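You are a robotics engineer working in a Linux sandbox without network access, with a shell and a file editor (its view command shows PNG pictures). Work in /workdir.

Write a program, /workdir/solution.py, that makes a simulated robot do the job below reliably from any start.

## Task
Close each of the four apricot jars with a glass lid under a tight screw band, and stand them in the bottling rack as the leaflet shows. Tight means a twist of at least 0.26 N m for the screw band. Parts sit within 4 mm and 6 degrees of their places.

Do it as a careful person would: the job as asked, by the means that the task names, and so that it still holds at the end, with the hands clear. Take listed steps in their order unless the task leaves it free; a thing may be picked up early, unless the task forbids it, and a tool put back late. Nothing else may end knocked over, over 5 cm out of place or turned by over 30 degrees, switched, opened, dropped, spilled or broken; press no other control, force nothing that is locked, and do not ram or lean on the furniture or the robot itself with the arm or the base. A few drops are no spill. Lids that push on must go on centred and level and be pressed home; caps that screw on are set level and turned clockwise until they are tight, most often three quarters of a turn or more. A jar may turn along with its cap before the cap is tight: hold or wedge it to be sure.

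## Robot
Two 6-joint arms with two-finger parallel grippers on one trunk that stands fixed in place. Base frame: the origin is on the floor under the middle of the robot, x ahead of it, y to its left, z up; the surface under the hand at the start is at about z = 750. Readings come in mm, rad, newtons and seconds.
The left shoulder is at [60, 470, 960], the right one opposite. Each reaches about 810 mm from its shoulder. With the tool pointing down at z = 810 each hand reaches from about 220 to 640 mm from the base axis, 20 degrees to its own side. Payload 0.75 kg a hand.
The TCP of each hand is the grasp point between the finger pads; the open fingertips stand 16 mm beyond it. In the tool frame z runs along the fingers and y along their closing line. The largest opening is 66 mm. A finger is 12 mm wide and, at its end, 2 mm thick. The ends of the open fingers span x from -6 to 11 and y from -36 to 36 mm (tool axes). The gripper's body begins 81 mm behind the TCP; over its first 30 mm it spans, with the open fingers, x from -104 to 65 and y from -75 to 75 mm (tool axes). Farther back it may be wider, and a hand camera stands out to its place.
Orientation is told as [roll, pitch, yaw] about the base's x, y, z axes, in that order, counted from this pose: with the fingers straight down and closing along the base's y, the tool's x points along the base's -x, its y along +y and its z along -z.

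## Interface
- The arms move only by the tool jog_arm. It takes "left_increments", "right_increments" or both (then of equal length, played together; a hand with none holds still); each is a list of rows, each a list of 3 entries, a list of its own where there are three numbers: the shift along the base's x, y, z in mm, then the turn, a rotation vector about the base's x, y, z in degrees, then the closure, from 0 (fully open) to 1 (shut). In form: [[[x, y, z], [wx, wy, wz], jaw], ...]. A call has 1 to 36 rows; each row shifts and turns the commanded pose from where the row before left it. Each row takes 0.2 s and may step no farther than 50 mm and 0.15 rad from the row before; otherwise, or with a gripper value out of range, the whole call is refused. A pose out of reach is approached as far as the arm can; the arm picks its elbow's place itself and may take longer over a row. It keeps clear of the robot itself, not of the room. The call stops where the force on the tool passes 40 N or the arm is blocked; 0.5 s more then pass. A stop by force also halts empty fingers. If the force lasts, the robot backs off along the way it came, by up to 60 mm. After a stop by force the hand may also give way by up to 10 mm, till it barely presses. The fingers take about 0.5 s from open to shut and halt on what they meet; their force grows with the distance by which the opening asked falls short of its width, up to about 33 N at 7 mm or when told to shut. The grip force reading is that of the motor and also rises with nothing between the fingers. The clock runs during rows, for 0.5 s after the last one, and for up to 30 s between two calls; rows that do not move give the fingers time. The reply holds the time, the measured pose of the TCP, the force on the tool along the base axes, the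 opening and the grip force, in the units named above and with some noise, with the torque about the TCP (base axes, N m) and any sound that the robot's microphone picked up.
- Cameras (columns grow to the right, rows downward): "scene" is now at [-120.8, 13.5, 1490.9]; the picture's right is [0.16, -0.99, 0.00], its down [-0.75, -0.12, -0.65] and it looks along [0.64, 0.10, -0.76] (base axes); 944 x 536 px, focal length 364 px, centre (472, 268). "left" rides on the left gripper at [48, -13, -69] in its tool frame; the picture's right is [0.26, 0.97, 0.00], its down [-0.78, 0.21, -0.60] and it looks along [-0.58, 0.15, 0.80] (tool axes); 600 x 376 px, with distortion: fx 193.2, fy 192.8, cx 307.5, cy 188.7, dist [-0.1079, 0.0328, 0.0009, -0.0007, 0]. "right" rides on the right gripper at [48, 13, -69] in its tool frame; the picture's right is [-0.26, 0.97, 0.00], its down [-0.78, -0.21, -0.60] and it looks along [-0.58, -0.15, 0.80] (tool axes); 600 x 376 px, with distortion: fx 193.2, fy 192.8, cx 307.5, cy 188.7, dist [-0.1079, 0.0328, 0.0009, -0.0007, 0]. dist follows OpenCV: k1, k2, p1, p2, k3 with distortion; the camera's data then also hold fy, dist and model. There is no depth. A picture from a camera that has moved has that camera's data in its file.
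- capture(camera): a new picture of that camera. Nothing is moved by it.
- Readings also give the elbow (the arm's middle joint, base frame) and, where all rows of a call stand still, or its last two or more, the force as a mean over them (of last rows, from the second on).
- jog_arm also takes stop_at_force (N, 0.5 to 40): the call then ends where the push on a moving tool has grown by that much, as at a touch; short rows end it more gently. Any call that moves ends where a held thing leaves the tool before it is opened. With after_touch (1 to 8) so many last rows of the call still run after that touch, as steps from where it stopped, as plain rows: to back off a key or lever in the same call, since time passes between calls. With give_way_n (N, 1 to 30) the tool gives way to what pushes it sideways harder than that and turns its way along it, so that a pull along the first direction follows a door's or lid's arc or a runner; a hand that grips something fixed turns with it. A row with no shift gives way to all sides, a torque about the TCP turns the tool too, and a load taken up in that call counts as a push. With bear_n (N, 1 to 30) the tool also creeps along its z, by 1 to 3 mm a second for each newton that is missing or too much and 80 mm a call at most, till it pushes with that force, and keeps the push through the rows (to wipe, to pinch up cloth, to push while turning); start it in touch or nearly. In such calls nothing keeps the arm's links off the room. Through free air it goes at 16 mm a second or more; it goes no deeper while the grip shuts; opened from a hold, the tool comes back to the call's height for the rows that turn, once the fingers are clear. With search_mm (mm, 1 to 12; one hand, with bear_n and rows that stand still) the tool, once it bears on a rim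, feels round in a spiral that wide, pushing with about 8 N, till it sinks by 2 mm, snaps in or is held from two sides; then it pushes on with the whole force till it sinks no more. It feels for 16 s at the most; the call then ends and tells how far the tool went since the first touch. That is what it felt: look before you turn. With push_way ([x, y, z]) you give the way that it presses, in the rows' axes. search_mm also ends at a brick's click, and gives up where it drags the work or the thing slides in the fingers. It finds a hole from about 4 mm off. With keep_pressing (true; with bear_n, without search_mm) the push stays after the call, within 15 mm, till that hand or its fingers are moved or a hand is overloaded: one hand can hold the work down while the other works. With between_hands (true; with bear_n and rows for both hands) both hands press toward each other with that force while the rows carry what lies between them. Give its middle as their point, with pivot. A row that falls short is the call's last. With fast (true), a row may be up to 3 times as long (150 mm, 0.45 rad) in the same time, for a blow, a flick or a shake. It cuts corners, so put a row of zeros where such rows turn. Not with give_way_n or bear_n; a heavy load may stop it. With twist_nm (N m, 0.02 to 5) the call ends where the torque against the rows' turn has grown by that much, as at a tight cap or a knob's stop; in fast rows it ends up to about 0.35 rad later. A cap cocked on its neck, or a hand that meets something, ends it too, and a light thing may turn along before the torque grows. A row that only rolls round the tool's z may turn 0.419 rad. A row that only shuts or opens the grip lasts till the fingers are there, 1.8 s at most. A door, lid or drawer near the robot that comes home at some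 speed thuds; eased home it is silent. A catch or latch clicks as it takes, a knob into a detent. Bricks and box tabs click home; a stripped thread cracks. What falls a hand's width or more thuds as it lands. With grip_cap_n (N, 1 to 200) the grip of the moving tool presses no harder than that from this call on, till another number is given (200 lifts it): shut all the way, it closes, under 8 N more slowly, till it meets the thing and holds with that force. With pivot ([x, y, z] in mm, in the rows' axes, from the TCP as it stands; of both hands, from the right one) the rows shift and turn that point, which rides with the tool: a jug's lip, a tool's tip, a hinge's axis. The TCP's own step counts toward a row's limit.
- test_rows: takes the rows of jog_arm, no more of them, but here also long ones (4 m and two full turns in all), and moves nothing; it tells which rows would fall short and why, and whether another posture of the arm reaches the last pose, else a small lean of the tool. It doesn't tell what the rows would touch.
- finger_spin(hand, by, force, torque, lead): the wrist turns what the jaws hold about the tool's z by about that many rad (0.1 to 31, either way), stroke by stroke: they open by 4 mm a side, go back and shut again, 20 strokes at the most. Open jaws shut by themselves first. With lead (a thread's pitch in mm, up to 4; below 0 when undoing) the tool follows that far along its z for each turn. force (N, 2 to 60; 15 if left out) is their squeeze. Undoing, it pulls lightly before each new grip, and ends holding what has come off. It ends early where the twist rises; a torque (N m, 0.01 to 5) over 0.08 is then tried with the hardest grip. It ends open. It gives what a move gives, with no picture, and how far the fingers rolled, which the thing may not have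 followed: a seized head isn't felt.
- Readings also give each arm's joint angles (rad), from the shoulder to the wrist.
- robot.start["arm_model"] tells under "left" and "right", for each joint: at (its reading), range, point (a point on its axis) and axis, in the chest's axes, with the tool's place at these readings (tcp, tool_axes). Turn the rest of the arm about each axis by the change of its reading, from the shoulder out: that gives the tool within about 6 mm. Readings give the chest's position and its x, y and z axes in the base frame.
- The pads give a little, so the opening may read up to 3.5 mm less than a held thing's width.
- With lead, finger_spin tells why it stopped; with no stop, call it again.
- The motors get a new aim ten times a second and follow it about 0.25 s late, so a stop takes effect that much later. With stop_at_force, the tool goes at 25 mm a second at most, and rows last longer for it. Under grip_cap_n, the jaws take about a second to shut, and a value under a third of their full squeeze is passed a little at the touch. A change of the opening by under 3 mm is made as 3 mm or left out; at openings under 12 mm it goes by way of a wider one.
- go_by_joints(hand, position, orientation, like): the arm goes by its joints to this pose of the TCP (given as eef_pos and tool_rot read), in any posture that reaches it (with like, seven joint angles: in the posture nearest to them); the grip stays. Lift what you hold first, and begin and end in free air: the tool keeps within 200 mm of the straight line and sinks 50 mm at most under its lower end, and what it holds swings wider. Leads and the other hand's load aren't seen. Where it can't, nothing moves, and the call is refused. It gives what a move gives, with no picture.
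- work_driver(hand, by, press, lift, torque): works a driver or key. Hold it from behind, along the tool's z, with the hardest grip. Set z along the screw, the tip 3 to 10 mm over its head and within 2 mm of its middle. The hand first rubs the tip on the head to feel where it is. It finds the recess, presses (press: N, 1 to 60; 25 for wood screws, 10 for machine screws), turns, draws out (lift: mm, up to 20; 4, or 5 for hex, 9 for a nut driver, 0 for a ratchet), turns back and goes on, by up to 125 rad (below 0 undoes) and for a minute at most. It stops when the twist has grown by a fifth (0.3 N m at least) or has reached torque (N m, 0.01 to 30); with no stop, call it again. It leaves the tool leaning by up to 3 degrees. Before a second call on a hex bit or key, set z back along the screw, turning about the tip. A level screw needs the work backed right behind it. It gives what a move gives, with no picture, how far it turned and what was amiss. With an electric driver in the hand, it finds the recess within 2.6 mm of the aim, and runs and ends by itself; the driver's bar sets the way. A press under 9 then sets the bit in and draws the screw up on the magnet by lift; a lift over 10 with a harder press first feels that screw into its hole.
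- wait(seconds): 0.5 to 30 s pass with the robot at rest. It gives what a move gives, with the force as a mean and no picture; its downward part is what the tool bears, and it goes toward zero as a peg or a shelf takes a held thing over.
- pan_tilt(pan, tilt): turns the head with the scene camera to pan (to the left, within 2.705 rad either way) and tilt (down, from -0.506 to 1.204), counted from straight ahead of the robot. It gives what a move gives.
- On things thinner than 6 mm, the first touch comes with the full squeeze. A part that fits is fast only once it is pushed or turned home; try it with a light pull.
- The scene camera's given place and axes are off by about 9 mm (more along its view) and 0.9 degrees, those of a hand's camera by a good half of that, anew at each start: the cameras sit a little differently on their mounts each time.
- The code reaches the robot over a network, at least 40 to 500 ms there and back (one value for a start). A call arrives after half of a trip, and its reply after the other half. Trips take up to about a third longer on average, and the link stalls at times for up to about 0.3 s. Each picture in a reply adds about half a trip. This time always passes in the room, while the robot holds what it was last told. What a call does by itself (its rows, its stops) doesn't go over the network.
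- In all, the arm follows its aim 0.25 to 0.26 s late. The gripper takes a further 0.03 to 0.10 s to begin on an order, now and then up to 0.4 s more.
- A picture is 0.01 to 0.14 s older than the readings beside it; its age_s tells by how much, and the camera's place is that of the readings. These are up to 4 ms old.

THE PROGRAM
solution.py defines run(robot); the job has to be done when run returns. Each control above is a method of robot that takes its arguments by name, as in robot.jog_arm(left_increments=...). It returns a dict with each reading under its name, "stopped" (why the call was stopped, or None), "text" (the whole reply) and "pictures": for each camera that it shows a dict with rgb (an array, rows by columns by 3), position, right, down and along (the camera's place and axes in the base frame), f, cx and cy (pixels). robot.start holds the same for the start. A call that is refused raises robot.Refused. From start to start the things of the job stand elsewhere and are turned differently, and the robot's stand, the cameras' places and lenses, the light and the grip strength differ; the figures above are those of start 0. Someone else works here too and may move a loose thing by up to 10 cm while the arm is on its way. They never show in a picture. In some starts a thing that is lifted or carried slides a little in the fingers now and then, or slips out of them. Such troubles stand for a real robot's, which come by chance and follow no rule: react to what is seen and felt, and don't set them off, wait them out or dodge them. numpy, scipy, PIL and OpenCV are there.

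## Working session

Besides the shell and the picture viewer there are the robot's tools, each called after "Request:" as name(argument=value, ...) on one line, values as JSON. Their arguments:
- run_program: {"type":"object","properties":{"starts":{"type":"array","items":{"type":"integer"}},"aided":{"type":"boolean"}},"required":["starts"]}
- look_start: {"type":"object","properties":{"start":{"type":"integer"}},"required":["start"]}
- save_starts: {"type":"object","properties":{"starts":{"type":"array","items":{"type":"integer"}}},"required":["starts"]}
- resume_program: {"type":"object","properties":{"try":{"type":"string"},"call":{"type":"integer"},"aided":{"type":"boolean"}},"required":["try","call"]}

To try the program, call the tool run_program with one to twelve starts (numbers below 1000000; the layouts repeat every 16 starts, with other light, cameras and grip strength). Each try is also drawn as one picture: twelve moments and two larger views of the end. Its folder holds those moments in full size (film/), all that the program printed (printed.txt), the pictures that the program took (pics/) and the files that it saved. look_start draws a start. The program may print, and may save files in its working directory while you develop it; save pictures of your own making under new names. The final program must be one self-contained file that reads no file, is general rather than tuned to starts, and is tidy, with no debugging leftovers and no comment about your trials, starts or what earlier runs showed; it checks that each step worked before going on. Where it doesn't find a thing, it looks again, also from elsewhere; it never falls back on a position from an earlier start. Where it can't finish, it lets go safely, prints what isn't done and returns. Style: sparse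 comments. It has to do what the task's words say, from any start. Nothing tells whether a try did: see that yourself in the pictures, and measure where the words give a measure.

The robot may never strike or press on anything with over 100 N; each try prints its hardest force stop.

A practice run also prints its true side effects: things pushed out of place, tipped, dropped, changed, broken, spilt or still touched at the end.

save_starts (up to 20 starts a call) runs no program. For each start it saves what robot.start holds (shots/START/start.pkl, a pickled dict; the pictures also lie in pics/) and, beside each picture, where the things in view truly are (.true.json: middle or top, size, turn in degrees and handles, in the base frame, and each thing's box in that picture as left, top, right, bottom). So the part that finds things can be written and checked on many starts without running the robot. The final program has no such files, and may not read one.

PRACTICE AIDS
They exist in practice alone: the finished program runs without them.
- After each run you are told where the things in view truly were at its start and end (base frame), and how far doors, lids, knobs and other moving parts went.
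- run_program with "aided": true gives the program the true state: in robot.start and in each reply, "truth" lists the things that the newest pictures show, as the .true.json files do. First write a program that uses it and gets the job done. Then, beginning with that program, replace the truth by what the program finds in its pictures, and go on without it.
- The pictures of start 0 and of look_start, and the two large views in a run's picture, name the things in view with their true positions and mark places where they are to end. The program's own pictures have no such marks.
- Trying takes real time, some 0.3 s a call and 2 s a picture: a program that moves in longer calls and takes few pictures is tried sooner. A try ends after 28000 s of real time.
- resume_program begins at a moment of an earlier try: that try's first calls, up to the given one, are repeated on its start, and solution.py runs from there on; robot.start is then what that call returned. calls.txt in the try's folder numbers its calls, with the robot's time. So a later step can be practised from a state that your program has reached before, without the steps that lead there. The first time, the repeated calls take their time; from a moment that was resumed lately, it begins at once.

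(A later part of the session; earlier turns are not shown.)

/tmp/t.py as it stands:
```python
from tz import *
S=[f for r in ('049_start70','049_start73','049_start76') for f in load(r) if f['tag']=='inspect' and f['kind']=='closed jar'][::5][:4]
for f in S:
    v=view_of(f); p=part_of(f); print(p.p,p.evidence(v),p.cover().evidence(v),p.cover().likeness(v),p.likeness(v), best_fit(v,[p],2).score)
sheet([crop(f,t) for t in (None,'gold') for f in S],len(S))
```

```bash
cd /workdir && cat src/calib.py src/parts.py
```

```text
LEVEL = np.eye(3)
FLAT = [0, 1, 5]
CHANCE = np.random.default_rng(0)


def carried(lever):
    """Turns a twist about one point into the same twist about a point this far from it."""
    matrix = np.eye(6)
    matrix[:3, 3:] = cross(np.eye(3), lever).T / LEVER
    return matrix


def spring(shift, degrees):
    return np.diag(1 / np.r_[np.ones(3) * shift, np.ones(3) * np.radians(degrees) * LEVER] ** 2)


class Fixture:
    def __init__(self, shape, p, R):
        self.shape, self.p, self.R = shape, np.asarray(p, float), R


def sight(view, fixtures, shift, degrees, reaches, tries=1):
    """Corrects the pose of a view's camera by the outlines of known things. Gives the share of them found."""
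    outlines = []
    for thing in fixtures:
        for tone, outline in thing.shape((view.p - thing.p) @ thing.R):
            outline = outline @ thing.R.T
            outline[:, 0] += thing.p - view.p
            spot = view.pixels(outline[:, 0] + view.p)
            outlines.append((tone, outline[(np.abs(spot - view.middle) < view.middle + 60).all(1)]))
    if sum(len(outline) for _, outline in outlines) < 10:
        return 0
    stiffness, best = spring(shift, degrees), None
    for attempt in range(tries):
        start = twisted(view.p, LEVEL, CHANCE.normal(size=6) / np.sqrt(np.diag(stiffness)) * (attempt > 0))
        p, R, hits, seen, _ = align(view, lambda eye: outlines, *start, (view.p, LEVEL), stiffness, reaches)
        moved = twist_between(view.p, LEVEL, p, R)
        merit = hits - 0.5 * moved @ stiffness @ moved
        if best is None or merit > best[0]:
            best = merit, p, R, hits / (seen + 5)
    _, p, R, share = best
    view.p, view.R = view.p - (p - view.p) @ R, R.T @ view.R
    return share


TRIM_SPREAD = np.array([4, 2, 2, 8, 8, 8, 7, 5, 7, 2, 2, 2.0])


def sight_fingers(arm, views):
    """Finds where a hand's camera sits from how its fingers show. Gives a view of them with the room blurred away."""
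    own = copy.copy(views[0])
    own.raw, own.clear = np.mean([view.raw for view in views], 0), np.ones_like(own.clear)
    own.balance(np.median([view.white for view in views], 0))
    own.p, own.R = arm.mount
    sight(own, [Fixture(fingers_shape, 0 * UP, LEVEL)], 5, 0.3, (16, 12, 8, 6, 4, 3, 2.5), 16)
    arm.trim[6:] = twist_between(*arm.mount, own.p, own.R)
    return own


def adjust(arms, own_views, views, fixtures):
    """One least-squares step for the arms' trims, the fixtures' places and the views' camera poses."""
    first = 12 * len(arms) + 3 * len(fixtures)
    size = first + 6 * len(views)
    terms = []

    def term(columns, matrix, wanted, weight, scale, whole=False):
        terms.append((np.concatenate(columns), matrix, wanted, weight, scale, whole))

    for i, (arm, own) in enumerate(zip(arms, own_views)):
        term([12 * i + np.arange(12)], np.diag(1 / TRIM_SPREAD), -arm.trim / TRIM_SPREAD, 1, 99)
        own.p, own.R = twisted(*arm.mount, arm.trim[6:])
        offset, weight, gain, _ = match(own, fingers_shape, 0 * UP, LEVEL, 2.5)
        term([12 * i + 6 + np.arange(6)], -gain @ carried(-own.p), offset, weight, 0.8)
    for k, view in enumerate(views):
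        own, i = first + 6 * k + np.arange(6), arms.index(view.arm)
        p, R, sway = view.arm.camera(view.q)
        term([own, 12 * i + np.arange(12)], np.hstack([np.eye(6), -sway]) / 0.6,
             twist_between(view.p, view.R, p, R) / 0.6, 1, 5, True)
        for j, thing in enumerate(fixtures):
            offset, weight, gain, _ = match(view, thing.shape, thing.p, thing.R, 2.5)
            term([own, 12 * len(arms) + 3 * j + np.arange(3)],
                 np.hstack([-gain @ carried(thing.p - view.p), gain[:, FLAT]]), offset, weight, 0.8)
    step = np.zeros(size)
    for attempt in range(8):
        firmness, push = 1e-4 * np.eye(size), np.zeros(size)
        for columns, matrix, wanted, weight, scale, whole in terms:
            miss = (wanted - matrix @ step[columns]) ** 2
            w = weight / (1 + (miss.sum() if whole else miss) / scale ** 2)
            firmness[np.ix_(columns, columns)] += (matrix.T * w) @ matrix
            push[columns] += (matrix.T * w) @ wanted
        step = np.linalg.solve(firmness, push)
    for i, arm in enumerate(arms):
        arm.trim = arm.trim + step[12 * i:12 * i + 12]
    for j, thing in enumerate(fixtures):
        twist = np.zeros(6)
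        twist[FLAT] = step[12 * len(arms) + 3 * j:][:3]
        thing.p, thing.R = twisted(thing.p, thing.R, twist)
    for k, view in enumerate(views):
        view.p, view.R = twisted(view.p, view.R, step[first + 6 * k:][:6])


def calibrate(arms, views, fixtures):
    """Finds each arm's joint offsets and camera mount from views of the board and the rack."""
    own_views = [sight_fingers(arm, [view for view in views if view.arm is arm]) for arm in arms]
    for shift, degrees, reaches, tries in ((12, 3, (24, 16, 12, 8, 6, 4, 3, 2.5), 10), (4, 1, (10, 8, 6, 4, 3, 2.5), 4),
                                           (1.5, 0.4, (5, 4, 3, 2.5), 1), (1, 0.3, (3, 2.5), 1)):
        shares = []
        for arm in arms:
            arm.white = np.median([board_colour(view, fixtures[0]) for view in views if view.arm is arm], 0)
        for view in views:
            view.arm.locate(view)
            view.balance(np.r_[board_colour(view, fixtures[0])[0], view.arm.white[1:]])
            shares.append(sight(view, fixtures, shift, degrees, reaches, tries))
        for _ in range(3):
            adjust(arms, own_views, views, fixtures)
    return shares


TABLE, BOARD = 750.0, 762.0
NEAR = 300
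CONTENTS = [(25.8, -34), (25.8, 18), (20.7, 32.6)]
FILLING = [(26, -38.5), (27, -34.5), (27, 17), (21.5, 26)]
NECK = [(25, 29), (25, 41.5)]
KNOB = [(15.2, 3.5), (15.9, 8.5)]
FLANGE = [(23.8, -4), (24.2, 1.2)]
SKIRT = [(28.3, -8.3), (28.7, 8.5)]


def jar_shape(eye):
    """From the side: the filling and the bare neck. From above: the fruit's sides and the syrup in the mouth."""
    steep = (eye[2] - 42) / np.hypot(*eye[:2])
    if steep < 0.25 and np.linalg.norm(eye) < NEAR:
        body, neck, level = contour(FILLING, eye), contour(NECK, eye), circle(21.5, 32)
        level = level[level[:, 2] @ eye > 0.4 * np.hypot(*eye[:2])]
        return [("any", body[body[:, 0, 2] < 26]), ("any", level), ("faint", neck[neck[:, 0, 2] > 29])]
    body, lit = contour(CONTENTS, eye), circle(*CONTENTS[-1])
    if steep > 0.5:
        lit[lit[:, 2] @ eye > 0.12 * np.hypot(*eye[:2]), 0, 2] = 42
    return [("orange", body[body[:, 0, 2] < 24]), ("syrup", lit)]


def lid_shape(eye):
    return [("green", contour(KNOB, eye)), ("any", contour(FLANGE, eye))]


def band_shape(eye):
    brink = circle(28.2, 9)
    brink = brink[(brink[:, 2] @ eye > 28 + 0.2 * np.linalg.norm(eye)) & (25 < eye[2] < NEAR)]
    return [("gold", contour(SKIRT, eye)), ("any", brink)] + [("any", circle(17.9, 9))] * int(eye[2] > 25)


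class Kind:
    """A sort of part: its size, its looks, and its grips: heights of pads and fingertips along its axis, and a cost."""

    def __init__(self, name, radius, half, tone, profile, outline, hold, cover=None, cover_at=0):
        self.name, self.radius, self.half, self.tone, self.profile = name, radius, half, tone, profile
        self.outline, self.cover, self.cover_at = outline, cover, cover_at
        self.top = 56 if cover else half
        self.opening, self.widths, *self.grips = hold
        self.mass = 0.25 if tone == "orange" else 0.0

    def shape(self, eye):
        if not self.cover:
            return self.outline(eye)
        body, lift = contour(self.profile, eye), np.outer([1, 0, 0], UP * self.cover_at)
        cover = [(tone, line + lift) for tone, line in self.cover.outline(eye - lift[0])]
        from_above = 0.75 * np.linalg.norm(eye) < eye[2] < NEAR
        return cover if from_above else cover[:2] + [("orange", body[body[:, 0, 2] < 17])]


BY_BODY_OR_NECK = 66, (46, 61), (11, -1, 0), (35.5, 29, 1.2)
LID = Kind("glass lid", 24.5, 10, "green", KNOB, lid_shape, (46, (28, 35.5), (7.5, 3.2, 0)))
BAND = Kind("screw band", 28.5, 9, "gold", SKIRT, band_shape, (66, (51, 59), (3, -4, 0)))
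OPEN = Kind("open jar", 29, 42, "orange", CONTENTS, jar_shape, BY_BODY_OR_NECK)
LIDDED = Kind("jar with a lid", 29, 42, "orange", CONTENTS[:2], None, BY_BODY_OR_NECK, LID, 46)
BANDED = Kind("jar with a loose band", 29, 42, "orange", CONTENTS[:2], None, BY_BODY_OR_NECK[:3], BAND, 46)
CLOSED = Kind("closed jar", 29, 42, "orange", CONTENTS[:2], None, (66, (51, 61), (42, 31, 0), (11, -1, 1.2)), BAND, 40)


def axes_along(axis):
    swing = cross(UP, axis)
    return turn((unit(swing) if np.abs(swing).max() > 1e-6 else LEVEL[0]) * np.arccos(np.clip(axis[2], -1, 1)))


class Part:
    def __init__(self, kind, p, axis=UP, score=0.0):
        self.kind, self.p, self.axis, self.score = kind, np.asarray(p, float), np.asarray(axis, float), score

    @property
    def R(self):
        return axes_along(self.axis)

    @property
    def tilt(self):
        return np.degrees(np.arccos(np.clip(self.axis[2], -1, 1)))

    def cover(self):
        return Part(self.kind.cover, self.p + self.kind.cover_at * self.axis, self.axis)

    def pivoted(self, height, way, angle):
        """This part, turned about a line through its axis at some height."""
        axis = turn(way * angle) @ self.axis
        return Part(self.kind, self.p + height * (self.axis - axis), axis)

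    def bounds(self):
        return [(self.kind.radius, -self.kind.half), (self.kind.radius, self.kind.top)]

    def carried_to(self, p, R):
        """This part, given in a frame, where that frame has this pose."""
        return Part(self.kind, p + R @ self.p, R @ self.axis)

    def hull(self, view, profile=None, grow=0):
        """The part's silhouette in a picture, as a polygon."""
        rings = np.vstack([circle(r + grow, h + grow * np.sign(h - 5), 20)[:, 0] for r, h in profile or self.kind.profile])
        return cv2.convexHull(np.int32(view.pixels(rings @ self.R.T + self.p).clip(-2000, 2000) * 8))[:, 0]

    def hide(self, view, grow=3):
        profile = [(27, -40), (27, 21), (22, 35)] if self.kind is OPEN else self.bounds()
        cv2.fillConvexPoly(view.clear, self.hull(view, profile, grow), 0, shift=3)

    def likeness(self, view):
        """How well the part's colour fills its silhouette and ends there, from 0 to 1."""
        outer = self.hull(view, grow=10)
        low = np.maximum(outer.min(0) // 8, 0)
        window = tuple(slice(a, max(a, b)) for a, b in zip(low[::-1], outer.max(0)[::-1] // 8 + 1))
        tone, clear = view.tone(self.kind.tone)[window], view.clear[window]
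        zones = np.zeros(clear.shape, np.uint8)
        if not zones.size:
            return 0.0
        layers = [(outer, 1), (self.hull(view, grow=2), 0), (self.hull(view, grow=-1.5), 2)]
        if self.kind is BAND:
            layers.append((self.hull(view, [(17.9, 9)]), 0))
        if self.kind.cover:
            layers.append((self.hull(view, [(28.5, 22), (28.5, 55)]), 0))
        for polygon, zone in layers:
            cv2.fillConvexPoly(zones, polygon - 8 * low, zone, shift=3)
        inside, around = (tone[(zones == zone) & (clear > 0)] for zone in (2, 1))
        return float(inside.sum() / (len(inside) + 0.1 * (zones == 2).sum() + 1) - around.sum() / (len(around) + 1))

    def evidence(self, view):
        """How well colour and edges bear this part out, from 0 to 2."""
        if self.kind.cover and np.linalg.norm(view.p - self.p) < NEAR:
            return 0.8 * self.cover().evidence(view) + 0.4 * max(self.likeness(view), 0.2)
        offset, weight, _, seen = match(view, self.kind.shape, self.p, self.R, 2.2)
        score = self.likeness(view) + (weight * np.exp(-0.5 * offset ** 2)).sum() / (seen.sum() + 8)
        return score * ramp(self.cover().likeness(view), 0.1, 0.4) if self.kind.cover else score

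    def fitted(self, view, freedom, blur):
        """A copy that lies on the picture's edges; blur is how many mm it may be off to begin with."""
        scale = view.focal[0] / np.linalg.norm(self.p - view.p)
        reaches = np.maximum(blur * scale * np.array([1.5, 1, 0.6, 0.3, 0.1, 0]), 2.2)
        p, R = align(view, self.kind.shape, self.p, self.R, (self.p, self.R), freedom, reaches)[:2]
        part = Part(self.kind, p, R[:, 2])
        part.score = part.evidence(view)
        return part


def freedom(across, height, degrees):
    return np.diag(1 / np.array([across, across, height, *[np.radians(degrees) * LEVER] * 2, 0.1]) ** 2)


def point_under(view, pixel, z):
    """Where the ray of a pixel meets a level plane."""
    wanted = xy = (np.asarray(pixel) - view.middle) / view.focal
    for _ in range(12):
        xy = xy + wanted - (view.pixels(view.p + view.R @ np.r_[xy, 1]) - view.middle) / view.focal
    ray = view.R @ np.r_[xy, 1]
    return view.p + ray * (z - view.p[2]) / min(ray[2], -0.01)


def plan_grid(middle, half_x, half_y, step, z):
    x, y = np.meshgrid(np.arange(-half_x, half_x + 1, step), np.arange(-half_y, half_y + 1, step), indexing="ij")
    return np.stack([x + middle[0], y + middle[1], z + 0 * x], -1)


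def find_rectangle(view, image, grid, half_x, half_y, yaws):
    """The place and turn of the rectangle in which a picture stands out most from what is around it."""
    step, best = grid[1, 0, 0] - grid[0, 0, 0], (-np.inf,)
    plan = view.at(image, view.pixels(grid))
    span = step * int(np.hypot(half_x, half_y) / step + 6)
    for yaw in np.radians(yaws):
        local = plan_grid([0, 0], span, span, step, 0) @ turn(UP * yaw)
        depth = np.minimum(half_x - np.abs(local[..., 0]), half_y - np.abs(local[..., 1]))
        kernel = np.sign(depth) * (np.abs(depth) < 20)
        kernel = kernel / np.where(kernel > 0, (kernel > 0).sum(), (kernel < 0).sum())
        merit = cv2.filter2D(plan, -1, kernel, borderType=cv2.BORDER_REPLICATE)
        if merit.max() > best[0]:
            best = merit.max(), grid.reshape(-1, 3)[merit.argmax()], turn(UP * yaw)
    return best


def settle(view, thing, across, degrees, reaches):
    """Slides a fixture on its level till it lies on the picture's edges. Gives the share of them found."""
    stiffness = np.diag(1 / np.array([across, across, 0.01, 0.01, 0.01, np.radians(degrees) * LEVER]) ** 2)
    thing.p, thing.R, hits, seen, _ = align(view, thing.shape, thing.p, thing.R, (thing.p, thing.R), stiffness, reaches)
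    return hits / (seen + 20)


def board_colour(view, board):
    spots = view.pixels(plan_grid([0, 0], 135, 350, 12, 0).reshape(-1, 3) @ board.R.T + board.p)
    colours = view.at(view.raw, spots)[0][view.at(view.clear, spots)[0] > 0]
    return np.median(colours, 0) if len(colours) > 50 else view.white


def find_board(view):
    grid = plan_grid([550, 0], 350, 750, 5, BOARD)
    light, red, yellow = cv2.split(view.raw - np.median(view.at(view.raw, view.pixels(grid[20:-20, 50:-50])), (0, 1)))
    pale = ramp(red + yellow, 0, -0.25) * ramp(light, -0.4, 0)
    _, p, R = find_rectangle(view, pale, grid, 150, 370, np.arange(-30, 31, 2))
    board = Fixture(board_shape, p, R)
    view.balance(board_colour(view, board))
    return board, sight(view, [board], 9, 1, (6, 5, 4, 3, 2.5), 4)


def find_rack(view, board):
    grid = plan_grid(board.p, 200, 420, 4, BOARD + 12)
    _, p, R = find_rectangle(view, view.tone("metal"), grid, 88, 88, np.arange(-45, 45, 5))
    tries = [Fixture(rack_shape, [p[0] + dx, p[1] + dy, BOARD], R) for dx in (-8, 0, 8) for dy in (-6, 6)]
    shares = [settle(view, rack, 10, 5, (4, 3, 3, 2.5)) for rack in tries]
    return tries[np.argmax(shares)], max(shares)


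def table_span(view, board):
    """How far the table reaches to the right and left of the board's middle; the floor is orange."""
    local = plan_grid([0, 0], 250, 900, 5, TABLE - BOARD)
    plan = cv2.GaussianBlur(view.at(view.tone("orange"), view.pixels(local @ board.R.T + board.p)), (0, 0), 3)
    y = local[0, np.median(plan, 0) > 0.22, 1]
    return max(y[y < -400], default=-900), min(y[y > 400], default=900)


def keep_to_table(view, board, span):
    edge = np.linspace(0, 1, 40)[:, None]
    corners = np.array([[-400, span[0] + 5, -12], [400, span[0] + 5, -12], [400, span[1] - 5, -12], [-400, span[1] - 5, -12]])
    rim = np.vstack([a + edge * (b - a) for a, b in zip(corners, np.roll(corners, 1, 0))]) @ board.R.T + board.p
    rim = rim[(rim - view.p) @ view.R[:, 2] > 20]
    view.clear &= cv2.fillPoly(np.zeros_like(view.clear), [np.int32(view.pixels(rim).clip(-3000, 3000))], 1)


def find_cloth(view, grid):
    """Points on the surface of the big khaki heap, which is hidden from further search."""
    disc = cv2.getStructuringElement(cv2.MORPH_ELLIPSE, (23, 23))
    khaki = np.uint8(cv2.GaussianBlur(view.tone("khaki"), (0, 0), 1.5) > 0.4) & view.clear
    heap = cv2.morphologyEx(cv2.morphologyEx(khaki, cv2.MORPH_CLOSE, disc[8:15, 8:15]), cv2.MORPH_OPEN, disc)
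    view.clear &= 1 - heap
    plan = view.at(heap, view.pixels(grid + UP * 10))
    depth = cv2.distanceTransform(plan, cv2.DIST_L2, 3) * (grid[1, 0, 0] - grid[0, 0, 0])
    points = grid * [1, 1, 0] + UP * (TABLE + np.minimum(20 + 1.2 * depth, 115))[..., None]
    return points[::5, ::5][plan[::5, ::5] > 0]


def over_board(board, p):
    """How far inside the board's edge a point lies, and the way out."""
    local = (p - board.p) @ board.R
    depths = [150, 370] - np.abs(local[:2])
    nearest = depths.argmin()
    return depths[nearest], board.R[:, nearest] * np.sign(local[nearest])


def resting_poses(view, kind, pixel, board):
    """The ways in which a part that shows at this pixel may rest."""
    depth, out = over_board(board, point_under(view, pixel, BOARD + kind.half))
    ways = [(UP, z + kind.half) for z, possible in ((BOARD, depth > -10), (TABLE, depth < max(-5, 14 - kind.radius))) if possible]
    if kind in (LID, BAND) and -kind.radius - 8 < depth < 10:
        ways += [(turn(cross(UP, out) * a) @ UP, TABLE + 3 + kind.half + 14 * a) for a in (0.33, 0.6)]
    if kind in (OPEN, CLOSED):
        ground = BOARD if depth > 0 else TABLE
        ways += [(turn(UP * a) @ [np.cos(rise), 0, np.sin(rise)], ground + kind.radius + 36 * rise)
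                 for a in np.arange(12) * np.pi / 6 for rise in (0, 0.3)]
    middle = np.mean(kind.profile, 0)[1] * (kind is not OPEN)
    return [Part(kind, point_under(view, pixel, z + middle * axis[2]) - middle * axis, axis) for axis, z in ways]


def best_fit(view, poses, blur):
    """The best of several guesses at a part's pose. Standing level is the likeliest."""
    def fit(part):
        level = part.tilt < 0.5
        found = part.fitted(view, freedom(15, 0.05, 0.05) if level else freedom(15, 3, 8), blur)
        found.axis = UP if level else found.axis
        found.score -= 0 if level else 0.2 + 0.008 * abs(found.tilt - part.tilt)
        return found

    poses = sorted(poses, key=lambda part: -part.likeness(view) - (part.tilt < 0.5))
    return max(map(fit, poses[:7]), key=lambda part: part.score)


def find_parts(view, kind, board, grid, most, least_score):
    """Finds parts of one kind over a stretch of the table, and hides them from further search."""
    step, found = grid[1, 0, 0] - grid[0, 0, 0], []
    pixels = view.pixels(grid + UP * kind.half)
    untried = np.ones(grid.shape[:2], np.float32)
    for _ in range(most + 4):
        plan = view.at(view.tone(kind.tone), pixels) * view.at(view.clear, pixels)
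        width = kind.profile[0][0] / step
        merit = (cv2.GaussianBlur(plan, (0, 0), 0.8 * width) - 0.8 * cv2.GaussianBlur(plan, (0, 0), 2 * width)) * untried
        spot = np.unravel_index(merit.argmax(), merit.shape)
        if merit[spot] < 0.06 or len(found) >= most:
            break
        cv2.circle(untried, spot[::-1], int(25 / step), 0, -1)
        part = best_fit(view, resting_poses(view, kind, pixels[spot], board), 8)
        if part.score > least_score:
            found.append(part)
            part.hide(view, 1)
    return found
```

```bash
cd /workdir && cat src/plan.py src/dev.py; cat res.sh sm.sh
```

```text
FINGER_BALLS = [(13.5, 1, 3.5, 2.5), (8, 2, 3.5, 3.5), (0, 4, 3.5, 5), (-11, 7, 4, 7), (-26, 11, 5, 11), (-45, 17, 6, 17),
                (-68, 14, 6, 20)]
BODY_BALLS = [(x, y, -96, 22) for x in (-18, 18) for y in (-58, -28, 0, 28, 58)] + [
    (50, -10, -82, 21), (50, 10, -82, 21), (52, 0, -105, 20), (-80, 0, -113, 32), (0, 0, -140, 44), (0, 0, -195, 44)]
WRIST, REACH = 199.7, 596
STATION = np.array([320, 0, TABLE + 42])


def hand_balls(opening, held=None):
    """Balls (x, y, z, radius) in the tool's frame that enclose a hand and what it holds."""
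    balls = BODY_BALLS + [(a * x, b * (opening / 2 + y), z, r) for z, y, x, r in FINGER_BALLS for a in (-1, 1) for b in (-1, 1)]
    if held:
        (radius, low), (_, high) = held.bounds()
        rings = np.vstack([circle(radius, h, 10)[:, 0] for h in np.linspace(low, high, 3)])
        balls = balls + [(*point, 1) for point in rings @ held.R.T + held.p]
    return np.array(balls, float)


def box_gap(points, middle, R, half):
    beyond = np.abs((points - middle) @ R) - half
    return np.linalg.norm(np.maximum(beyond, 0), axis=-1) + np.minimum(beyond.max(-1), 0)


class Room:
    """What the hands have to keep clear of."""

    def __init__(self, board, rack):
        self.board, self.rack = board, rack
        self.parts, self.cloth, self.span = [], np.zeros((0, 3)), (-900, 900)
        self.whim = 0.0

    def ground_gap(self, points):
        board = box_gap(points, self.board.p - 6 * UP, self.board.R, [150, 370, 6])
        own_stand = box_gap(points, np.array([0, 0, 633]), LEVEL, [195, 600, 203])
        return np.minimum(np.minimum(board, own_stand), points[..., 2] - TABLE)

    def thing_gap(self, points, radii, spare):
        gap = np.minimum(box_gap(points, self.rack.p, self.rack.R, [84, 84, 33]),
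                         box_gap(points, self.rack.p, self.rack.R, [40, 96, 45]))
        behind_board = (points - self.board.p) @ self.board.R @ [0.9, 0, -0.42] - 170
        gap = np.minimum(gap, np.maximum(-behind_board, TABLE + 60 - points[..., 2]))
        low, high = points.reshape(-1, 3).min(0) - 110, points.reshape(-1, 3).max(0) + 110
        for part in self.parts:
            if part not in spare and (low < part.p).all() and (part.p < high).all():
                offset = points - part.p
                along = offset @ part.axis
                across = np.sqrt(np.maximum((offset ** 2).sum(-1) - along ** 2, 0)) - part.kind.radius
                along = np.maximum(along - part.kind.top, -along - part.kind.half)
                gap = np.minimum(gap, np.hypot(np.maximum(across, 0), np.maximum(along, 0)) + np.minimum(np.maximum(across, along), 0))
        if not len(self.cloth):
            return gap - radii
        soft = cKDTree(self.cloth).query(points, distance_upper_bound=90)[0] - 8 - radii
        return np.minimum(gap - radii, np.maximum(soft, 4 + 0.1 * soft))

    def gaps(self, p, R, balls, spare=()):
        """For poses of a hand: its distances from the ground and from things."""
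        points = p[:, None] + balls[:, :3] @ R.transpose(0, 2, 1)
        return (self.ground_gap(points) - balls[:, 3]).min(1), self.thing_gap(points, balls[:, 3], spare).min(1)

    def clearance(self, arm, p, R):
        return np.min(self.gaps(p[None], R[None], hand_balls(arm.width, arm.held)))

    def cup(self, i):
        return self.rack.p + self.rack.R @ [*CUPS[i], 46]

    def level_at(self, p):
        return BOARD if over_board(self.board, p)[0] > 0 else TABLE


class Pose:
    """A planned pose of a tool, and the way by which it is approached and left."""

    def __init__(self, arm, p, R, way, depth, cost):
        self.arm, self.p, self.R, self.way, self.depth, self.cost = arm, p, R, way, depth, cost


def ways_out(R):
    """Directions between straight up and straight back in which the fingers slide off what they straddle."""
    way = UP - R[:, :, 2]
    return unit(way - R[:, :, 1] * (way * R[:, :, 1]).sum(1, keepdims=True))


def wrist_bend(*postures):
    """How far the wrist stays from straight, where the arm can't follow a line."""
    bends = np.array(postures)[:, 4]
    return max(bends.min(), -bends.max())


def best_pose(room, arm, p, R, way, cost, opening, spare, depth=8, reach=REACH):
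    """The best of many tool poses that is clear and within reach, or None. The fingers straddle a part by depth."""
    away, back = p - arm.chain.shoulder, depth + 42
    ahead, radial = unit((R[:, :, 2] - R[:, :, 0]) * [1, 1, 0]), unit(away * [1, 1, 0])
    stretch = np.maximum(*(np.linalg.norm(away + s * way - WRIST * R[:, :, 2], axis=1) for s in (0, back)))
    cost = (cost + 0.3 * (1 - (ahead * radial).sum(1)) + 1.5 * np.abs(cross(radial, R[:, :, 2])[:, 2])
            + ramp(stretch, 570, REACH) * 0.4 + room.whim * CHANCE.random(len(p)))
    kept = np.flatnonzero((stretch < reach) & (R[:, 2, 2] < 0.05) & (cost < 9))
    if not len(kept):
        return None
    p, R, way, cost, balls = p[kept], R[kept], way[kept], cost[kept], hand_balls(opening)
    ground, things = np.min([room.gaps(p + s * way, R, balls, spare) for s in (0, back / 2, back)], 0)
    cost = cost + 2.5 * ramp(things, 22, 2) ** 2 + 2 * ramp(things, 4, 2)
    best = None
    for i in np.argsort(cost):
        if best and best.cost <= cost[i]:
            break
        q = arm.posture(p[i], R[i]) if ground[i] > 1 and things[i] > 2 else None
        if q is not None:
            out, found = arm.solve(p[i] + back * way[i], R[i], q)
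            travel = np.minimum(q - arm.chain.low, arm.chain.high - q).min()
            if found and np.abs(out - q).max() < 0.7 and travel > 0.04 and wrist_bend(q, out) > 0.17:
                awkward = 3 * ramp(travel, 0.1, 0.04) + ramp(wrist_bend(q, out), 0.35, 0.17)
                best = cheapest([best, Pose(arm, p[i], R[i], way[i], depth, cost[i] + awkward)])
    return best


def grip_poses(part, pads, tips, spin, pitch):
    """Tool poses that take a part, the fingers closing square to its axis and leaning from it by pitch."""
    R = part.R @ Rotation.from_euler("ZY", np.c_[spin, -pitch]).as_matrix() @ TOOL_DOWN
    beyond = np.clip(16 - (pads - tips - 6 * np.abs(np.sin(pitch))) / np.cos(pitch), 2, 14)
    return part.p + pads * part.axis - beyond[:, None] * R[:, :, 2], R


def in_frame(part, p, R):
    return part.carried_to(-p @ R, R.T)


def plan_placing(room, arm, held, place, spare, reach=REACH):
    """The best tool pose at which a part, given in the tool's frame, stands upright at a place, or None."""
    R = Rotation.from_euler("Z", np.arange(0, 360, 6)[:, None], degrees=True).as_matrix() @ held.R.T
    return best_pose(room, arm, place - R @ held.p, R, np.tile(UP, (len(R), 1)), 0, held.kind.opening, spare, 8, reach)


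def plan_grasp(room, arms, part, place, spare):
    """The best grasp after which a part can be stood upright at a place, or None."""
    kind, best = part.kind, None
    pitches = np.radians(np.arange(-88, 89, 8) if part.tilt > 55 else np.arange(-40, 73, 8))
    spin, which = (a.ravel() for a in np.meshgrid(np.radians(np.arange(0, 360, 10)), np.arange(len(pitches))))
    under = [other for other in spare if np.linalg.norm((other.p - part.p)[:2]) < 30]
    for (pads, tips, penalty), arm in itertools.product(kind.grips, arms):
        if np.linalg.norm(part.p - arm.chain.shoulder) > REACH + WRIST + 20 or best and best.cost < penalty:
            continue
        costs = penalty + 0.4 * pitches ** 2 + 0.2 * np.abs(pitches)
        for i, (p, R) in enumerate(zip(*grip_poses(part, pads, tips, 0 * pitches, pitches))):
            placing = plan_placing(room, arm, in_frame(part, p, R), place, [part, *spare], REACH - 12)
            costs[i] += placing.cost if placing else np.inf
        p, R = grip_poses(part, pads, tips, spin, pitches[which])
        lean = np.arccos(np.clip(-R[:, 2, 2], -1, 1))
        cost = costs[which] + lean ** 2 + 0.4 * lean
        depth = kind.radius + 14 if part.tilt > 55 else kind.top - tips
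        best = cheapest([best, best_pose(room, arm, p, R, ways_out(R), cost, kind.opening, [part, *under], depth)])
    return best


def cheapest(plans):
    return min(filter(None, plans), key=lambda plan: plan.cost, default=None)


def plan_screwing(room, arms, jar, spare):
    """A pose in which one hand holds a jar from the side while the other turns its band from above, or None."""
    R = Rotation.from_euler("ZY", [(yaw, -77) for yaw in range(0, 360, 6)], degrees=True).as_matrix() @ TOOL_DOWN
    return cheapest(best_pose(room, holder, jar + 11 * UP - 5 * R[:, :, 2], R, -R[:, :, 2], 0, 66, spare)
                    for holder, turner in (arms, arms[::-1])
                    if np.linalg.norm(jar + (52 + WRIST) * UP - turner.chain.shoulder) < REACH - 25)


def free_places(room, kind, near, spare):
    """Level places with room around them for a part, the best first, each with a cost."""
    places = []
    for p in plan_grid([360, 0], 80, 400, 20, 0).reshape(-1, 3):
        p[2] = room.level_at(p) + kind.half
        free = room.thing_gap(np.array([p - (kind.half - 12) * UP]), 0, spare)[0]
        if abs(over_board(room.board, p)[0]) > 40 and free > 45:
            places.append((np.hypot(p[0] - near[0], (p[1] - near[1]) / 2) / 80 + 2 * ramp(free, 90, 45), p))
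    return sorted(places, key=lambda place: place[0])


def choose_station(room, arms, spare):
    """A place for a jar where both hands can work on it, or None."""
    best = np.inf, None
    for cost, p in free_places(room, OPEN, STATION, spare):
        hold = plan_screwing(room, arms, p, spare) if cost < best[0] and abs(p[1]) < 130 else None
        if hold and cost + hold.cost < best[0]:
            best = cost + hold.cost, p
    return best[1]


def choose_rest(room, arm, held):
    """A place out of the way where a hand can set down what it holds."""
    places = free_places(room, held.kind, [340, 200 * arm.sign], [])[:25]
    return next((p for _, p in places if plan_placing(room, arm, held, p, [])), None)


def most_urgent(room, arms, kind, place, spare):
    """The part of a kind to fetch next: one that is easy now and would be hard behind a full rack."""
    later = Room(room.board, room.rack)
    later.cloth, later.parts = room.cloth, [Part(CLOSED, room.cup(i)) for i in range(4)]
    choices = []
    for part in room.parts:
        now = part.kind is kind and plan_grasp(room, arms, part, place, spare)
        if now:
            then = plan_grasp(later, arms, part, place, spare)
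            choices.append((1.1 * now.cost - (then.cost if then else 9) + 2 * ramp(part.score, 1.0, 0.6), part))
    return min(choices, key=lambda choice: choice[0], default=(0, None))[1]


def plan_travel(room, arm, p, R):
    """A clear way to a pose: how far to rise, joint waypoints across, and how far to come down. None if there is none."""
    balls, goal = hand_balls(arm.width, arm.held), arm.posture(p, R)
    if goal is None:
        return None
    other_balls = np.array(BODY_BALLS, float)
    in_the_way = arm.partner.p + other_balls[:, :3] @ arm.partner.R.T

    def shortfall(route):
        path = np.vstack([np.linspace(a, b, int(np.abs(b - a).max() / 0.04) + 3) for a, b in zip(route, route[1:])])
        places, axes = map(np.array, zip(*map(arm.pose, path)))
        points = places[:, None] + balls[:, :3] @ axes.transpose(0, 2, 1)
        apart = np.linalg.norm(points[:, :, None] - in_the_way, axis=-1) - balls[:, 3:] - other_balls[:, 3]
        gaps = np.minimum(np.minimum(*room.gaps(places, axes, balls)), apart.min((1, 2)))
        wanted = np.minimum(*(gaps[end] + 0.25 * np.linalg.norm(places - places[end], axis=1) for end in (0, -1)))
        if gaps.min() < min(gaps[0], gaps[-1], 4) - 1.5:
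            return np.inf
        return (np.minimum(wanted, 30) - gaps).max() + np.maximum(12 - gaps[[0, -1]], 0).sum() / 2

    def above(q, p, R):
        raised = [(lift, *arm.solve(p + lift * UP, R, q)) for lift in (35, 70, 110, 160)]
        return [(0, q)] + [(lift, high) for lift, high, found in raised if found and wrist_bend(q, high) > 0.1]

    best = np.inf, None
    choices = [(rise + fall + 500 * arch, rise, fall, [first, *[(first + last) / 2 - [0, arch, 0, 0, 0, 0]] * (arch > 0), last])
               for rise, first in above(arm.q, arm.p, arm.R) for fall, last in above(goal, p, R) for arch in (0, 0.15, 0.35)]
    for effort, rise, fall, route in sorted(choices, key=lambda choice: choice[0]):
        if effort >= best[0]:
            break
        short = shortfall(route)
        if short < 16 and effort + 40 * max(short - 2, 0) < best[0]:
            best = effort + 40 * max(short - 2, 0), (rise, route[1:], fall)
    return best[1]


import pickle, traceback
np.set_printoptions(suppress=True, precision=1, linewidth=220)
LOG = open('log.txt', 'w'); FITS = []; DEV = dict(truth=[], all=[], clock=0, n=0, job=None, B=None)
def say(*a): print('%4d' % DEV['clock'], '#%d' % DEV['n'], *a, file=LOG, flush=True)
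class Spy:
    def __init__(s, robot): s.r = robot; s.start = robot.start; s.Refused = robot.Refused
    def __getattr__(s, name):
        def call(**k):
            try: o = getattr(s.r, name)(**k)
            except s.Refused as e: say('   refused', name, str(e)[:150]); raise
            DEV['n'] += 1; DEV['clock'] = o.get('clock', DEV['clock'])
            if o.get('truth'): DEV['truth'] = o['truth']
            x = [l[:160] for l in o.get('text', '').split('\n') if l and not l.startswith(('clock', 'left_', 'right_', 'chest', 'head', 'left joints', 'right joints'))]
            if name != 'capture' and (o.get('stopped') or any('sound' in l or 'hear' in l or 'out of reach' in l for l in x)): say('   reply', name, str(o.get('stopped'))[:90], [l for l in x if 'sound' in l or 'hear' in l or 'out of reach' in l])
            return o
        return call
def truth_near(kind, p):
    job = DEV['job']; word = {'glass lid': 'lid', 'screw band': 'band'}.get(kind.name, 'jar')
    l = [t for t in DEV['truth'] if t['name'].endswith(word)]
    if not l or DEV['B'] is None or not job.room: return ''
    b = job.room.board; P = [b.p + b.R @ (np.array(t['centre']) - DEV['B']) for t in l]; i = np.argmin([np.linalg.norm(x - p) for x in P])
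    return '%s err %s T%d y%d' % (word, p - P[i], l[i]['tilt'], l[i]['yaw'])
def pdesc(p): return '%s %s T%.0f s%.2f %s' % (p.kind.name, p.p, p.tilt, p.score, truth_near(p.kind, p.p))
def wrap(cls, name, before=None, after=None):
    f = getattr(cls, name)
    def g(*a, **k):
        m = before(*a, **k) if before else None
        try: r = f(*a, **k)
        except Trouble as e:
            if not hasattr(e, 'told'): e.told = 1; say('!! TROUBLE in', name, e)
            raise
        if after: after(r, m, *a, **k)
        return r
    setattr(cls, name, g)
def keep(tag, arm, part):
    v = DEV['view']; FITS.append(dict(tag=tag, n=DEV['n'], side=arm.side, pic=DEV['pic'], p=v.p, R=v.R, white=v.white, clear=np.packbits(v.clear), kind=part.kind.name, pp=part.p, axis=part.axis, truth=DEV['truth'], tool=(arm.p, arm.R), width=arm.width, board=(DEV['job'].room.board.p, DEV['job'].room.board.R)))
def on_view(r, m, arm, picture): DEV['view'] = r; DEV['pic'] = picture; DEV['clear0'] = r.clear.copy()
wrap(Arm, 'view_of', after=on_view)
_insp = Job.inspect
def _inspect(j, arm, part):
    try: return _insp(j, arm, part)
    except Trouble: keep('failed', arm, part); raise
Job.inspect = _inspect
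wrap(Job, 'inspect', after=lambda r, m, j, arm, part: (say('  inspect', arm.side[0], pdesc(part), 'change %.1f' % r), keep('inspect', arm, part)))
wrap(Job, 'measure_hold', after=lambda r, m, j, arm, view: (say('  hold', arm.side[0], 'w%.1f' % arm.width, arm.held.p, np.degrees(arm.held.axis[:2]), pdesc(r)), keep('hold', arm, r)))
wrap(Job, 'find_cover', after=lambda r, m, j, arm, *a: (say('  cover', arm.side[0], 'off', r.p - j.jar.p, pdesc(r), '|', truth_near(OPEN, j.jar.p)), keep('cover', arm, r)))
def on_survey(r, m, j):
    def one(p):
        t = truth_near(p.kind, p.p); e = [float(x) for x in t[t.find('[') + 1:t.find(']')].split()] if t else [0]; tt = int(t.split(' T')[-1].split()[0]) if t else p.tilt
        return '%s(%d,%d%s)%.1f%s' % (p.kind.name.split()[-1][0] if not p.kind.cover else 'J', *p.p[:2], ',T%d' % p.tilt if p.tilt > 1 else '', p.score, '<BAD e%d T%d>' % (np.linalg.norm(e), tt) if np.linalg.norm(e) > 10 or abs(tt - p.tilt) > 12 else '')
    say('survey', ' '.join(map(one, j.room.parts)), 'DOUBT' * j.doubt, 'racked', ['%.2f/%.2f' % (p.evidence(DEV['scene']), p.cover().likeness(DEV['scene'])) for p in j.in_rack() if DEV['scene'].clear.fill(1) is None])
wrap(Job, 'survey', after=on_survey)
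wrap(Job, 'scene_view', after=lambda r, m, j: DEV.update(scene=r))
wrap(Job, 'pick', before=lambda j, part, *a: say('pick', pdesc(part)))
wrap(Job, 'lower', after=lambda r, m, j, arm, place, *a: say('  lowered', arm.side[0], a[0][-1], 'miss', r, 'lag', arm.lag, 'lean %.0f' % np.degrees(np.arccos(-arm.R[2, 2]))))
wrap(Arm, 'grip', after=lambda r, m, arm, o: o == 0 and say('  grip', arm.side[0], r, arm.p))
wrap(Arm, 'roll', before=lambda arm, d, **k: arm.q[5], after=lambda r, m, arm, d, **k: k and say('  roll %.1f to %.0f lag %.1f' % (np.degrees(arm.q[5] - m), np.degrees(arm.q[5]), np.degrees(arm.aim[5] - arm.q[5])), arm.p, 'Tz', arm.reply[arm.side + '_wrist_torque'][2], truth_near(BAND, DEV['job'].jar.p + 40 * UP), truth_near(OPEN, DEV['job'].jar.p)))
wrap(Job, 'check_cover', after=lambda r, m, j, *a: (not r or j.askew) and say('!! COVER', r, j.askew and 'askew'))
wrap(Job, 'review', before=lambda j: say('review'), after=lambda r, m, j: say('reviewed', j.jar and pdesc(j.jar)))
wrap(Job, 'shift', before=lambda j, *a: say('!! shift'))
_settle = settle
def settle(view, *a):
    r = _settle(view, *a)
    if hasattr(view, 'arm'): say('  rack share %.2f' % r, a[0].p - DEV['job'].room.rack.p)
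    return r
wrap(Job, 'prepare', after=lambda r, m, j: say('prepared', [a.trim for a in j.arms], j.room.board.p - DEV['B'] if DEV['B'] is not None else j.room.board.p))
for _n in ('fetch_jar', 'put_on', 'tighten', 'rack_jar', 'travel', 'step', 'choose', 'put_down', 'approach', 'hold_jar', 'screw', 'carry', 'lift', 'stand', 'bring_nearer', 'make_room'): wrap(Job, _n)
def checkpoint(j):
    r = j.room; f = lambda p: p and (p.kind.name, p.p.tolist(), p.axis.tolist())
    print(repr(dict(n=DEV['n'], trim=[a.trim.tolist() for a in j.arms], aim=[a.aim.tolist() for a in j.arms], white=[a.white.tolist() for a in j.arms], mount=[[m.tolist() for m in a.mount] for a in j.arms], eye=[e.tolist() for e in j.eye], span=[float(x) for x in r.span],
        fx=[(x.p.tolist(), x.R.tolist()) for x in (r.board, r.rack)], jar=f(j.jar), racked=sorted(j.racked), B=None if DEV['B'] is None else DEV['B'].tolist())), file=open('states.txt', 'a'))
wrap(Job, 'step', before=checkpoint)
def restore(j):
    S = STATE; K = {k.name: k for k in (OPEN, LIDDED, BANDED, CLOSED)}; f = lambda x: x and Part(K[x[0]], x[1], x[2]); A = np.array
    for i, a in enumerate(j.arms): a.trim, a.white, a.mount = A(S['trim'][i]), A(S['white'][i]), tuple(map(A, S['mount'][i])); a.read(a.reply); a.aim = np.array(S['aim'][i]) if 'aim' in S else a.q + a.lead(a.q, 0); a.jaw = 1 - a.width / 66 if a.width < 63 else 0.0
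    j.eye = tuple(map(A, S['eye'])); j.room = Room(*[Fixture(s, x[0], A(x[1])) for s, x in zip((board_shape, rack_shape), S['fx'])]); j.room.span = S['span']
    j.jar = f(S['jar']); j.racked = set(S['racked']); DEV['B'] = S['B'] and A(S['B'])
    j.room.parts = [*j.in_rack(), *filter(None, [j.jar])]
_run = run
def run(robot):
    b = [t for t in robot.start.get('truth', []) if 'board' in t['name']]
    if b: DEV['B'] = np.array(b[0]['centre']) + [0, 0, 6.]
    wrap(Job, '__init__', after=lambda r, m, j, *a: DEV.update(job=j))
    spy = Spy(robot)
    if 'STATE' in globals():
        Job.prepare = restore; DEV['n'] = STATE['n']
        spy.start = dict(robot.start, pictures={s: spy.capture(camera=s)['pictures'][s] for s in ('left', 'right')})
    try: _run(spy)
    except Exception as e: say(repr(e), [(f.name, f.lineno) for f in traceback.extract_tb(e.__traceback__) if f.name != 'g']); print('FAILED', repr(e))
    finally: pickle.dump(FITS, open('fits.pkl', 'wb')); pickle.dump(MOVES, open('moves.pkl', 'wb')); say('end')
wrap(Arm, 'line', after=lambda r, m, arm, p, *a: r is None and say('  NO LINE', arm.side, arm.p, p, np.degrees(arm.q)))
VERBOSE = False
def _mv(r, m, arm, p, R=None, *a, **k):
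    if VERBOSE: say('    move', arm.side[0], 'from', m, 'to', np.asarray(p), 'miss', arm.p - p, 'ang %.1f' % (0 if R is None else np.degrees(np.linalg.norm(turn_of(arm.R @ R.T)))), 'q', np.degrees(arm.q), 'F', arm.reply[arm.side + '_wrist_force'], r)
wrap(Arm, 'move', before=lambda arm, *a, **k: arm.p, after=_mv)
wrap(Arm, 'swing', after=lambda r, m, arm, goal, *a: VERBOSE and say('    swing', arm.side[0], arm.p, 'miss', arm.p - arm.pose(goal)[0], 'q', np.degrees(arm.q), r))
wrap(Job, 'hands_off', before=lambda j: say('hands off'))
MOVES = []
def _rd(r, m, arm, reply):
    if hasattr(arm, 'aim'): MOVES.append(dict(side=arm.side, t=reply['clock'], n=DEV['n'], aim=arm.aim.copy(), q=arm.q.copy(), raw=np.array(reply[arm.side + '_joint angles'])[JOINTS], load=arm.held.kind.mass if arm.held else 0, w=arm.width, stopped=bool(reply.get('stopped')), F=reply[arm.side + '_wrist_force'], T=reply[arm.side + '_wrist_torque'], tag=DEV.get('tag')))
wrap(Arm, 'read', after=_rd)
wrap(Arm, 'close_in', after=lambda r, m, arm, target, R, way, stages, tip=(0, 0, 0): not arm.held and stages[-1] == 0 and say('  closed in', arm.side[0], 'miss', arm.p - target, 'lag', arm.lag, 'lean %.0f' % np.degrees(np.arccos(-arm.R[2, 2]))))
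#!/bin/bash
# usage: res.sh RUN LINE [extra]  -> builds a dev solution that resumes from that checkpoint; prints the call number
cd /workdir
echo "STATE = $(sed -n ${2}p runs/$1/states.txt)" > /tmp/state.py
./build.sh dev /tmp/state.py $3
python3 -c "exec(open('/tmp/state.py').read()); print('call',STATE['n'])"
#!/bin/bash
# usage: sm.sh RUNPREFIX : anomalies of each try
for d in /workdir/runs/$1*/; do echo "== $(basename $d) $(tail -1 $d/log.txt) $(cat $d/printed.txt | cut -c1-150)"; grep -a "!!\|reply\|Error\|NO LINE\|review" $d/log.txt | grep -av "torque grew" | cut -c1-${2:-150} | head -${3:-14}; done
```

```bash
cd /workdir && cat ly2.py lying.py t.py tre.py lib.py; ls /tmp/*.pkl; ls runs | tail -30
```

```text
from tz import *
from rv import *
def lyings():
    out=[]
    for r,n,d,p,ax,b in pickle.load(open('/tmp/lying.pkl','rb')):
        v=View.__new__(View); v.__dict__=d; v.tones={}; out.append((r+'#%d'%n,v,Part(OPEN,p,ax),Fixture(board_shape,*b)))
    return out
def zoom(v,part,shape=None,tone=None,k=3,half=65):
    rgb=v.rgb
    if tone: v.rgb=np.repeat((255*np.clip(v.tone(tone),0,1)).astype(np.uint8)[...,None],3,2)
    im=overlay(v,[(shape or part.kind.shape,part.p,part.R)],k,0.8); v.rgb=rgb; c=(v.pixels(part.p)*k).astype(int)
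    im=cv2.copyMakeBorder(im,600,600,600,600,0); return im[c[1]+600-half*k:c[1]+600+half*k,c[0]+600-half*k:c[0]+600+half*k]
from rv import *
def dataset():
    out=[]
    for run,axis0,side,lo,hi in (('049_start68',None,'right',418,515),('049_start77',None,'left',586,640)):
        S=eval(open(f'runs/{run}/states.txt').readlines()[-1]); B=np.array(S['B']); bp,bR=map(np.array,S['fx'][0])
        c,tilt,ax=((560,-334,789),73,(0.02,-1)) if '68' in run else ((397,486,778),90,(0.03,1))
        truth=Part(OPEN,bp+bR@(np.array(c)-B),np.r_[unit(np.array(ax))*np.sin(np.radians(tilt)),np.cos(np.radians(tilt))])
        caps=[int(l.split()[0]) for l in open(f'runs/{run}/calls.txt') if 'capture' in l]
        for n in caps:
            if lo<=n<=hi and side in pic_of(run,n):
                j,arm,v=hand_view(run,n,side); out.append((run[-2:],n,v,truth,j.room.board,False,arm))
    return out
if __name__=='__main__':
    Dt=dataset(); print(len(Dt))
    pickle.dump([(r,n,dict(v.__dict__,arm=None),t.p,t.axis,(b.p,b.R)) for r,n,v,t,b,_,_ in Dt],open('/tmp/lying.pkl','wb'))
from ly2 import *
L=lyings(); R=[]
for name,v,t,b in L:
    px=v.pixels(t.p+[3,-2,0]); A=resting_poses(v,OPEN,px,b); P=[p for p in A if abs(p.axis[1])>.8 or p.tilt<1]
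    fs=[best_fit(v,[best_fit(v,[p],8)],2) for p in P]
    right=max([f for f in fs if f.tilt>30 and f.axis@t.axis>0],key=lambda f:f.score); wrong=max([f for f in fs if f.tilt>30 and f.axis@t.axis<0.5],key=lambda f:f.score); up=max([f for f in fs if f.tilt<30],key=lambda f:f.score)
    g=(find_parts(v,OPEN,b,plan_grid(t.p+[10,10,0],111,111,3,TABLE),1,.3)+[Part(OPEN,t.p+99)])[0]
    R.append((right.score,right.score-wrong.score,right.score-up.score,np.degrees(np.arccos(right.axis@t.axis)),right.p[2]-t.p[2],g.score,np.degrees(np.arccos(g.axis@t.axis)),np.linalg.norm(g.p-t.p)))
R=np.array(R); np.set_printoptions(linewidth=250)
for r,k in zip(R.T,(100,100,100,1,1,100,1,1)): print((r*k).round().astype(int))
from fv import *
import collections
res=collections.defaultdict(list)
for d in sorted(glob.glob('runs/049*')):
    L={int(l.split('#')[1].split()[0]):l for l in open(d+'/log.txt',errors='ignore') if ' inspect ' in l and 'TROUBLE' not in l}
    for f in load(d[5:]):
        if f['tag']=='inspect' and f['n'] in L and f['axis'][2]>.99:
            v=view_of(f); p=best_fit(v,[best_fit(v,[part_of(f)],7)],2); old=float(L[f['n']].split(' s')[-1].split()[0]) if 0 else float([w for w in L[f['n']].split() if w[0]=='s' and w[1].isdigit()][0][1:])
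            res[f['kind']].append((old,p.score,np.linalg.norm(p.p-f['pp'])))
for k,s in res.items(): s=np.array(s); print(k,len(s),'old',np.percentile(s[:,0],[0,5,50]),'new',np.percentile(s[:,1],[0,5,50]),'moved',np.percentile(s[:,2],[50,95,100]))
import pickle,sys,glob,time,json
from v import sheet
for f in ('arm','vision','calib','parts','plan','job'):
    try: src=open(f'/workdir/src/{f}.py').read()
    except FileNotFoundError: continue
    exec(compile(src,f'src/{f}.py','exec'))
np.set_printoptions(suppress=True,precision=2,linewidth=220)
def overlay(view,items,k=1,gamma=0.7):
    im=cv2.resize((255*(view.rgb/255.)**gamma).astype(np.uint8),None,fx=k,fy=k,interpolation=cv2.INTER_CUBIC)
    for shape,p,R in items:
        for tone,o in shape((view.p-p)@R):
            if len(o):
              for u in view.pixels(o[:,0]@R.T+p):
                if 0<=u[0]<view.rgb.shape[1] and 0<=u[1]<view.rgb.shape[0]: cv2.circle(im,(int((u[0]+.5)*k),int((u[1]+.5)*k)),1 if k>1 else 0,(0,255,0) if tone not in('rim','any') else (255,0,255),-1)
    return im
class Rb:
    def __init__(s,start): s.start=start
def tr(truth,n): return [t for t in truth if t['name'].split()[-1]==n]
/tmp/cal12.pkl
/tmp/cal2.pkl
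/tmp/cal36.pkl
/tmp/cal37.pkl
/tmp/cal38.pkl
/tmp/cal39.pkl
/tmp/cal42.pkl
/tmp/cal45.pkl
/tmp/fin.pkl
/tmp/lying.pkl
039_start52
040_start52
041_start52
042_start48
042_start49
042_start50
042_start51
043_start48
044_start48
045_start48
046_start48
047_start48
048_start48
048_start49
048_start50
048_start51
048_start52
048_start53
049_start68
049_start69
049_start70
049_start71
049_start72
049_start73
049_start74
049_start75
049_start76
049_start77
049_start78
049_start79
```

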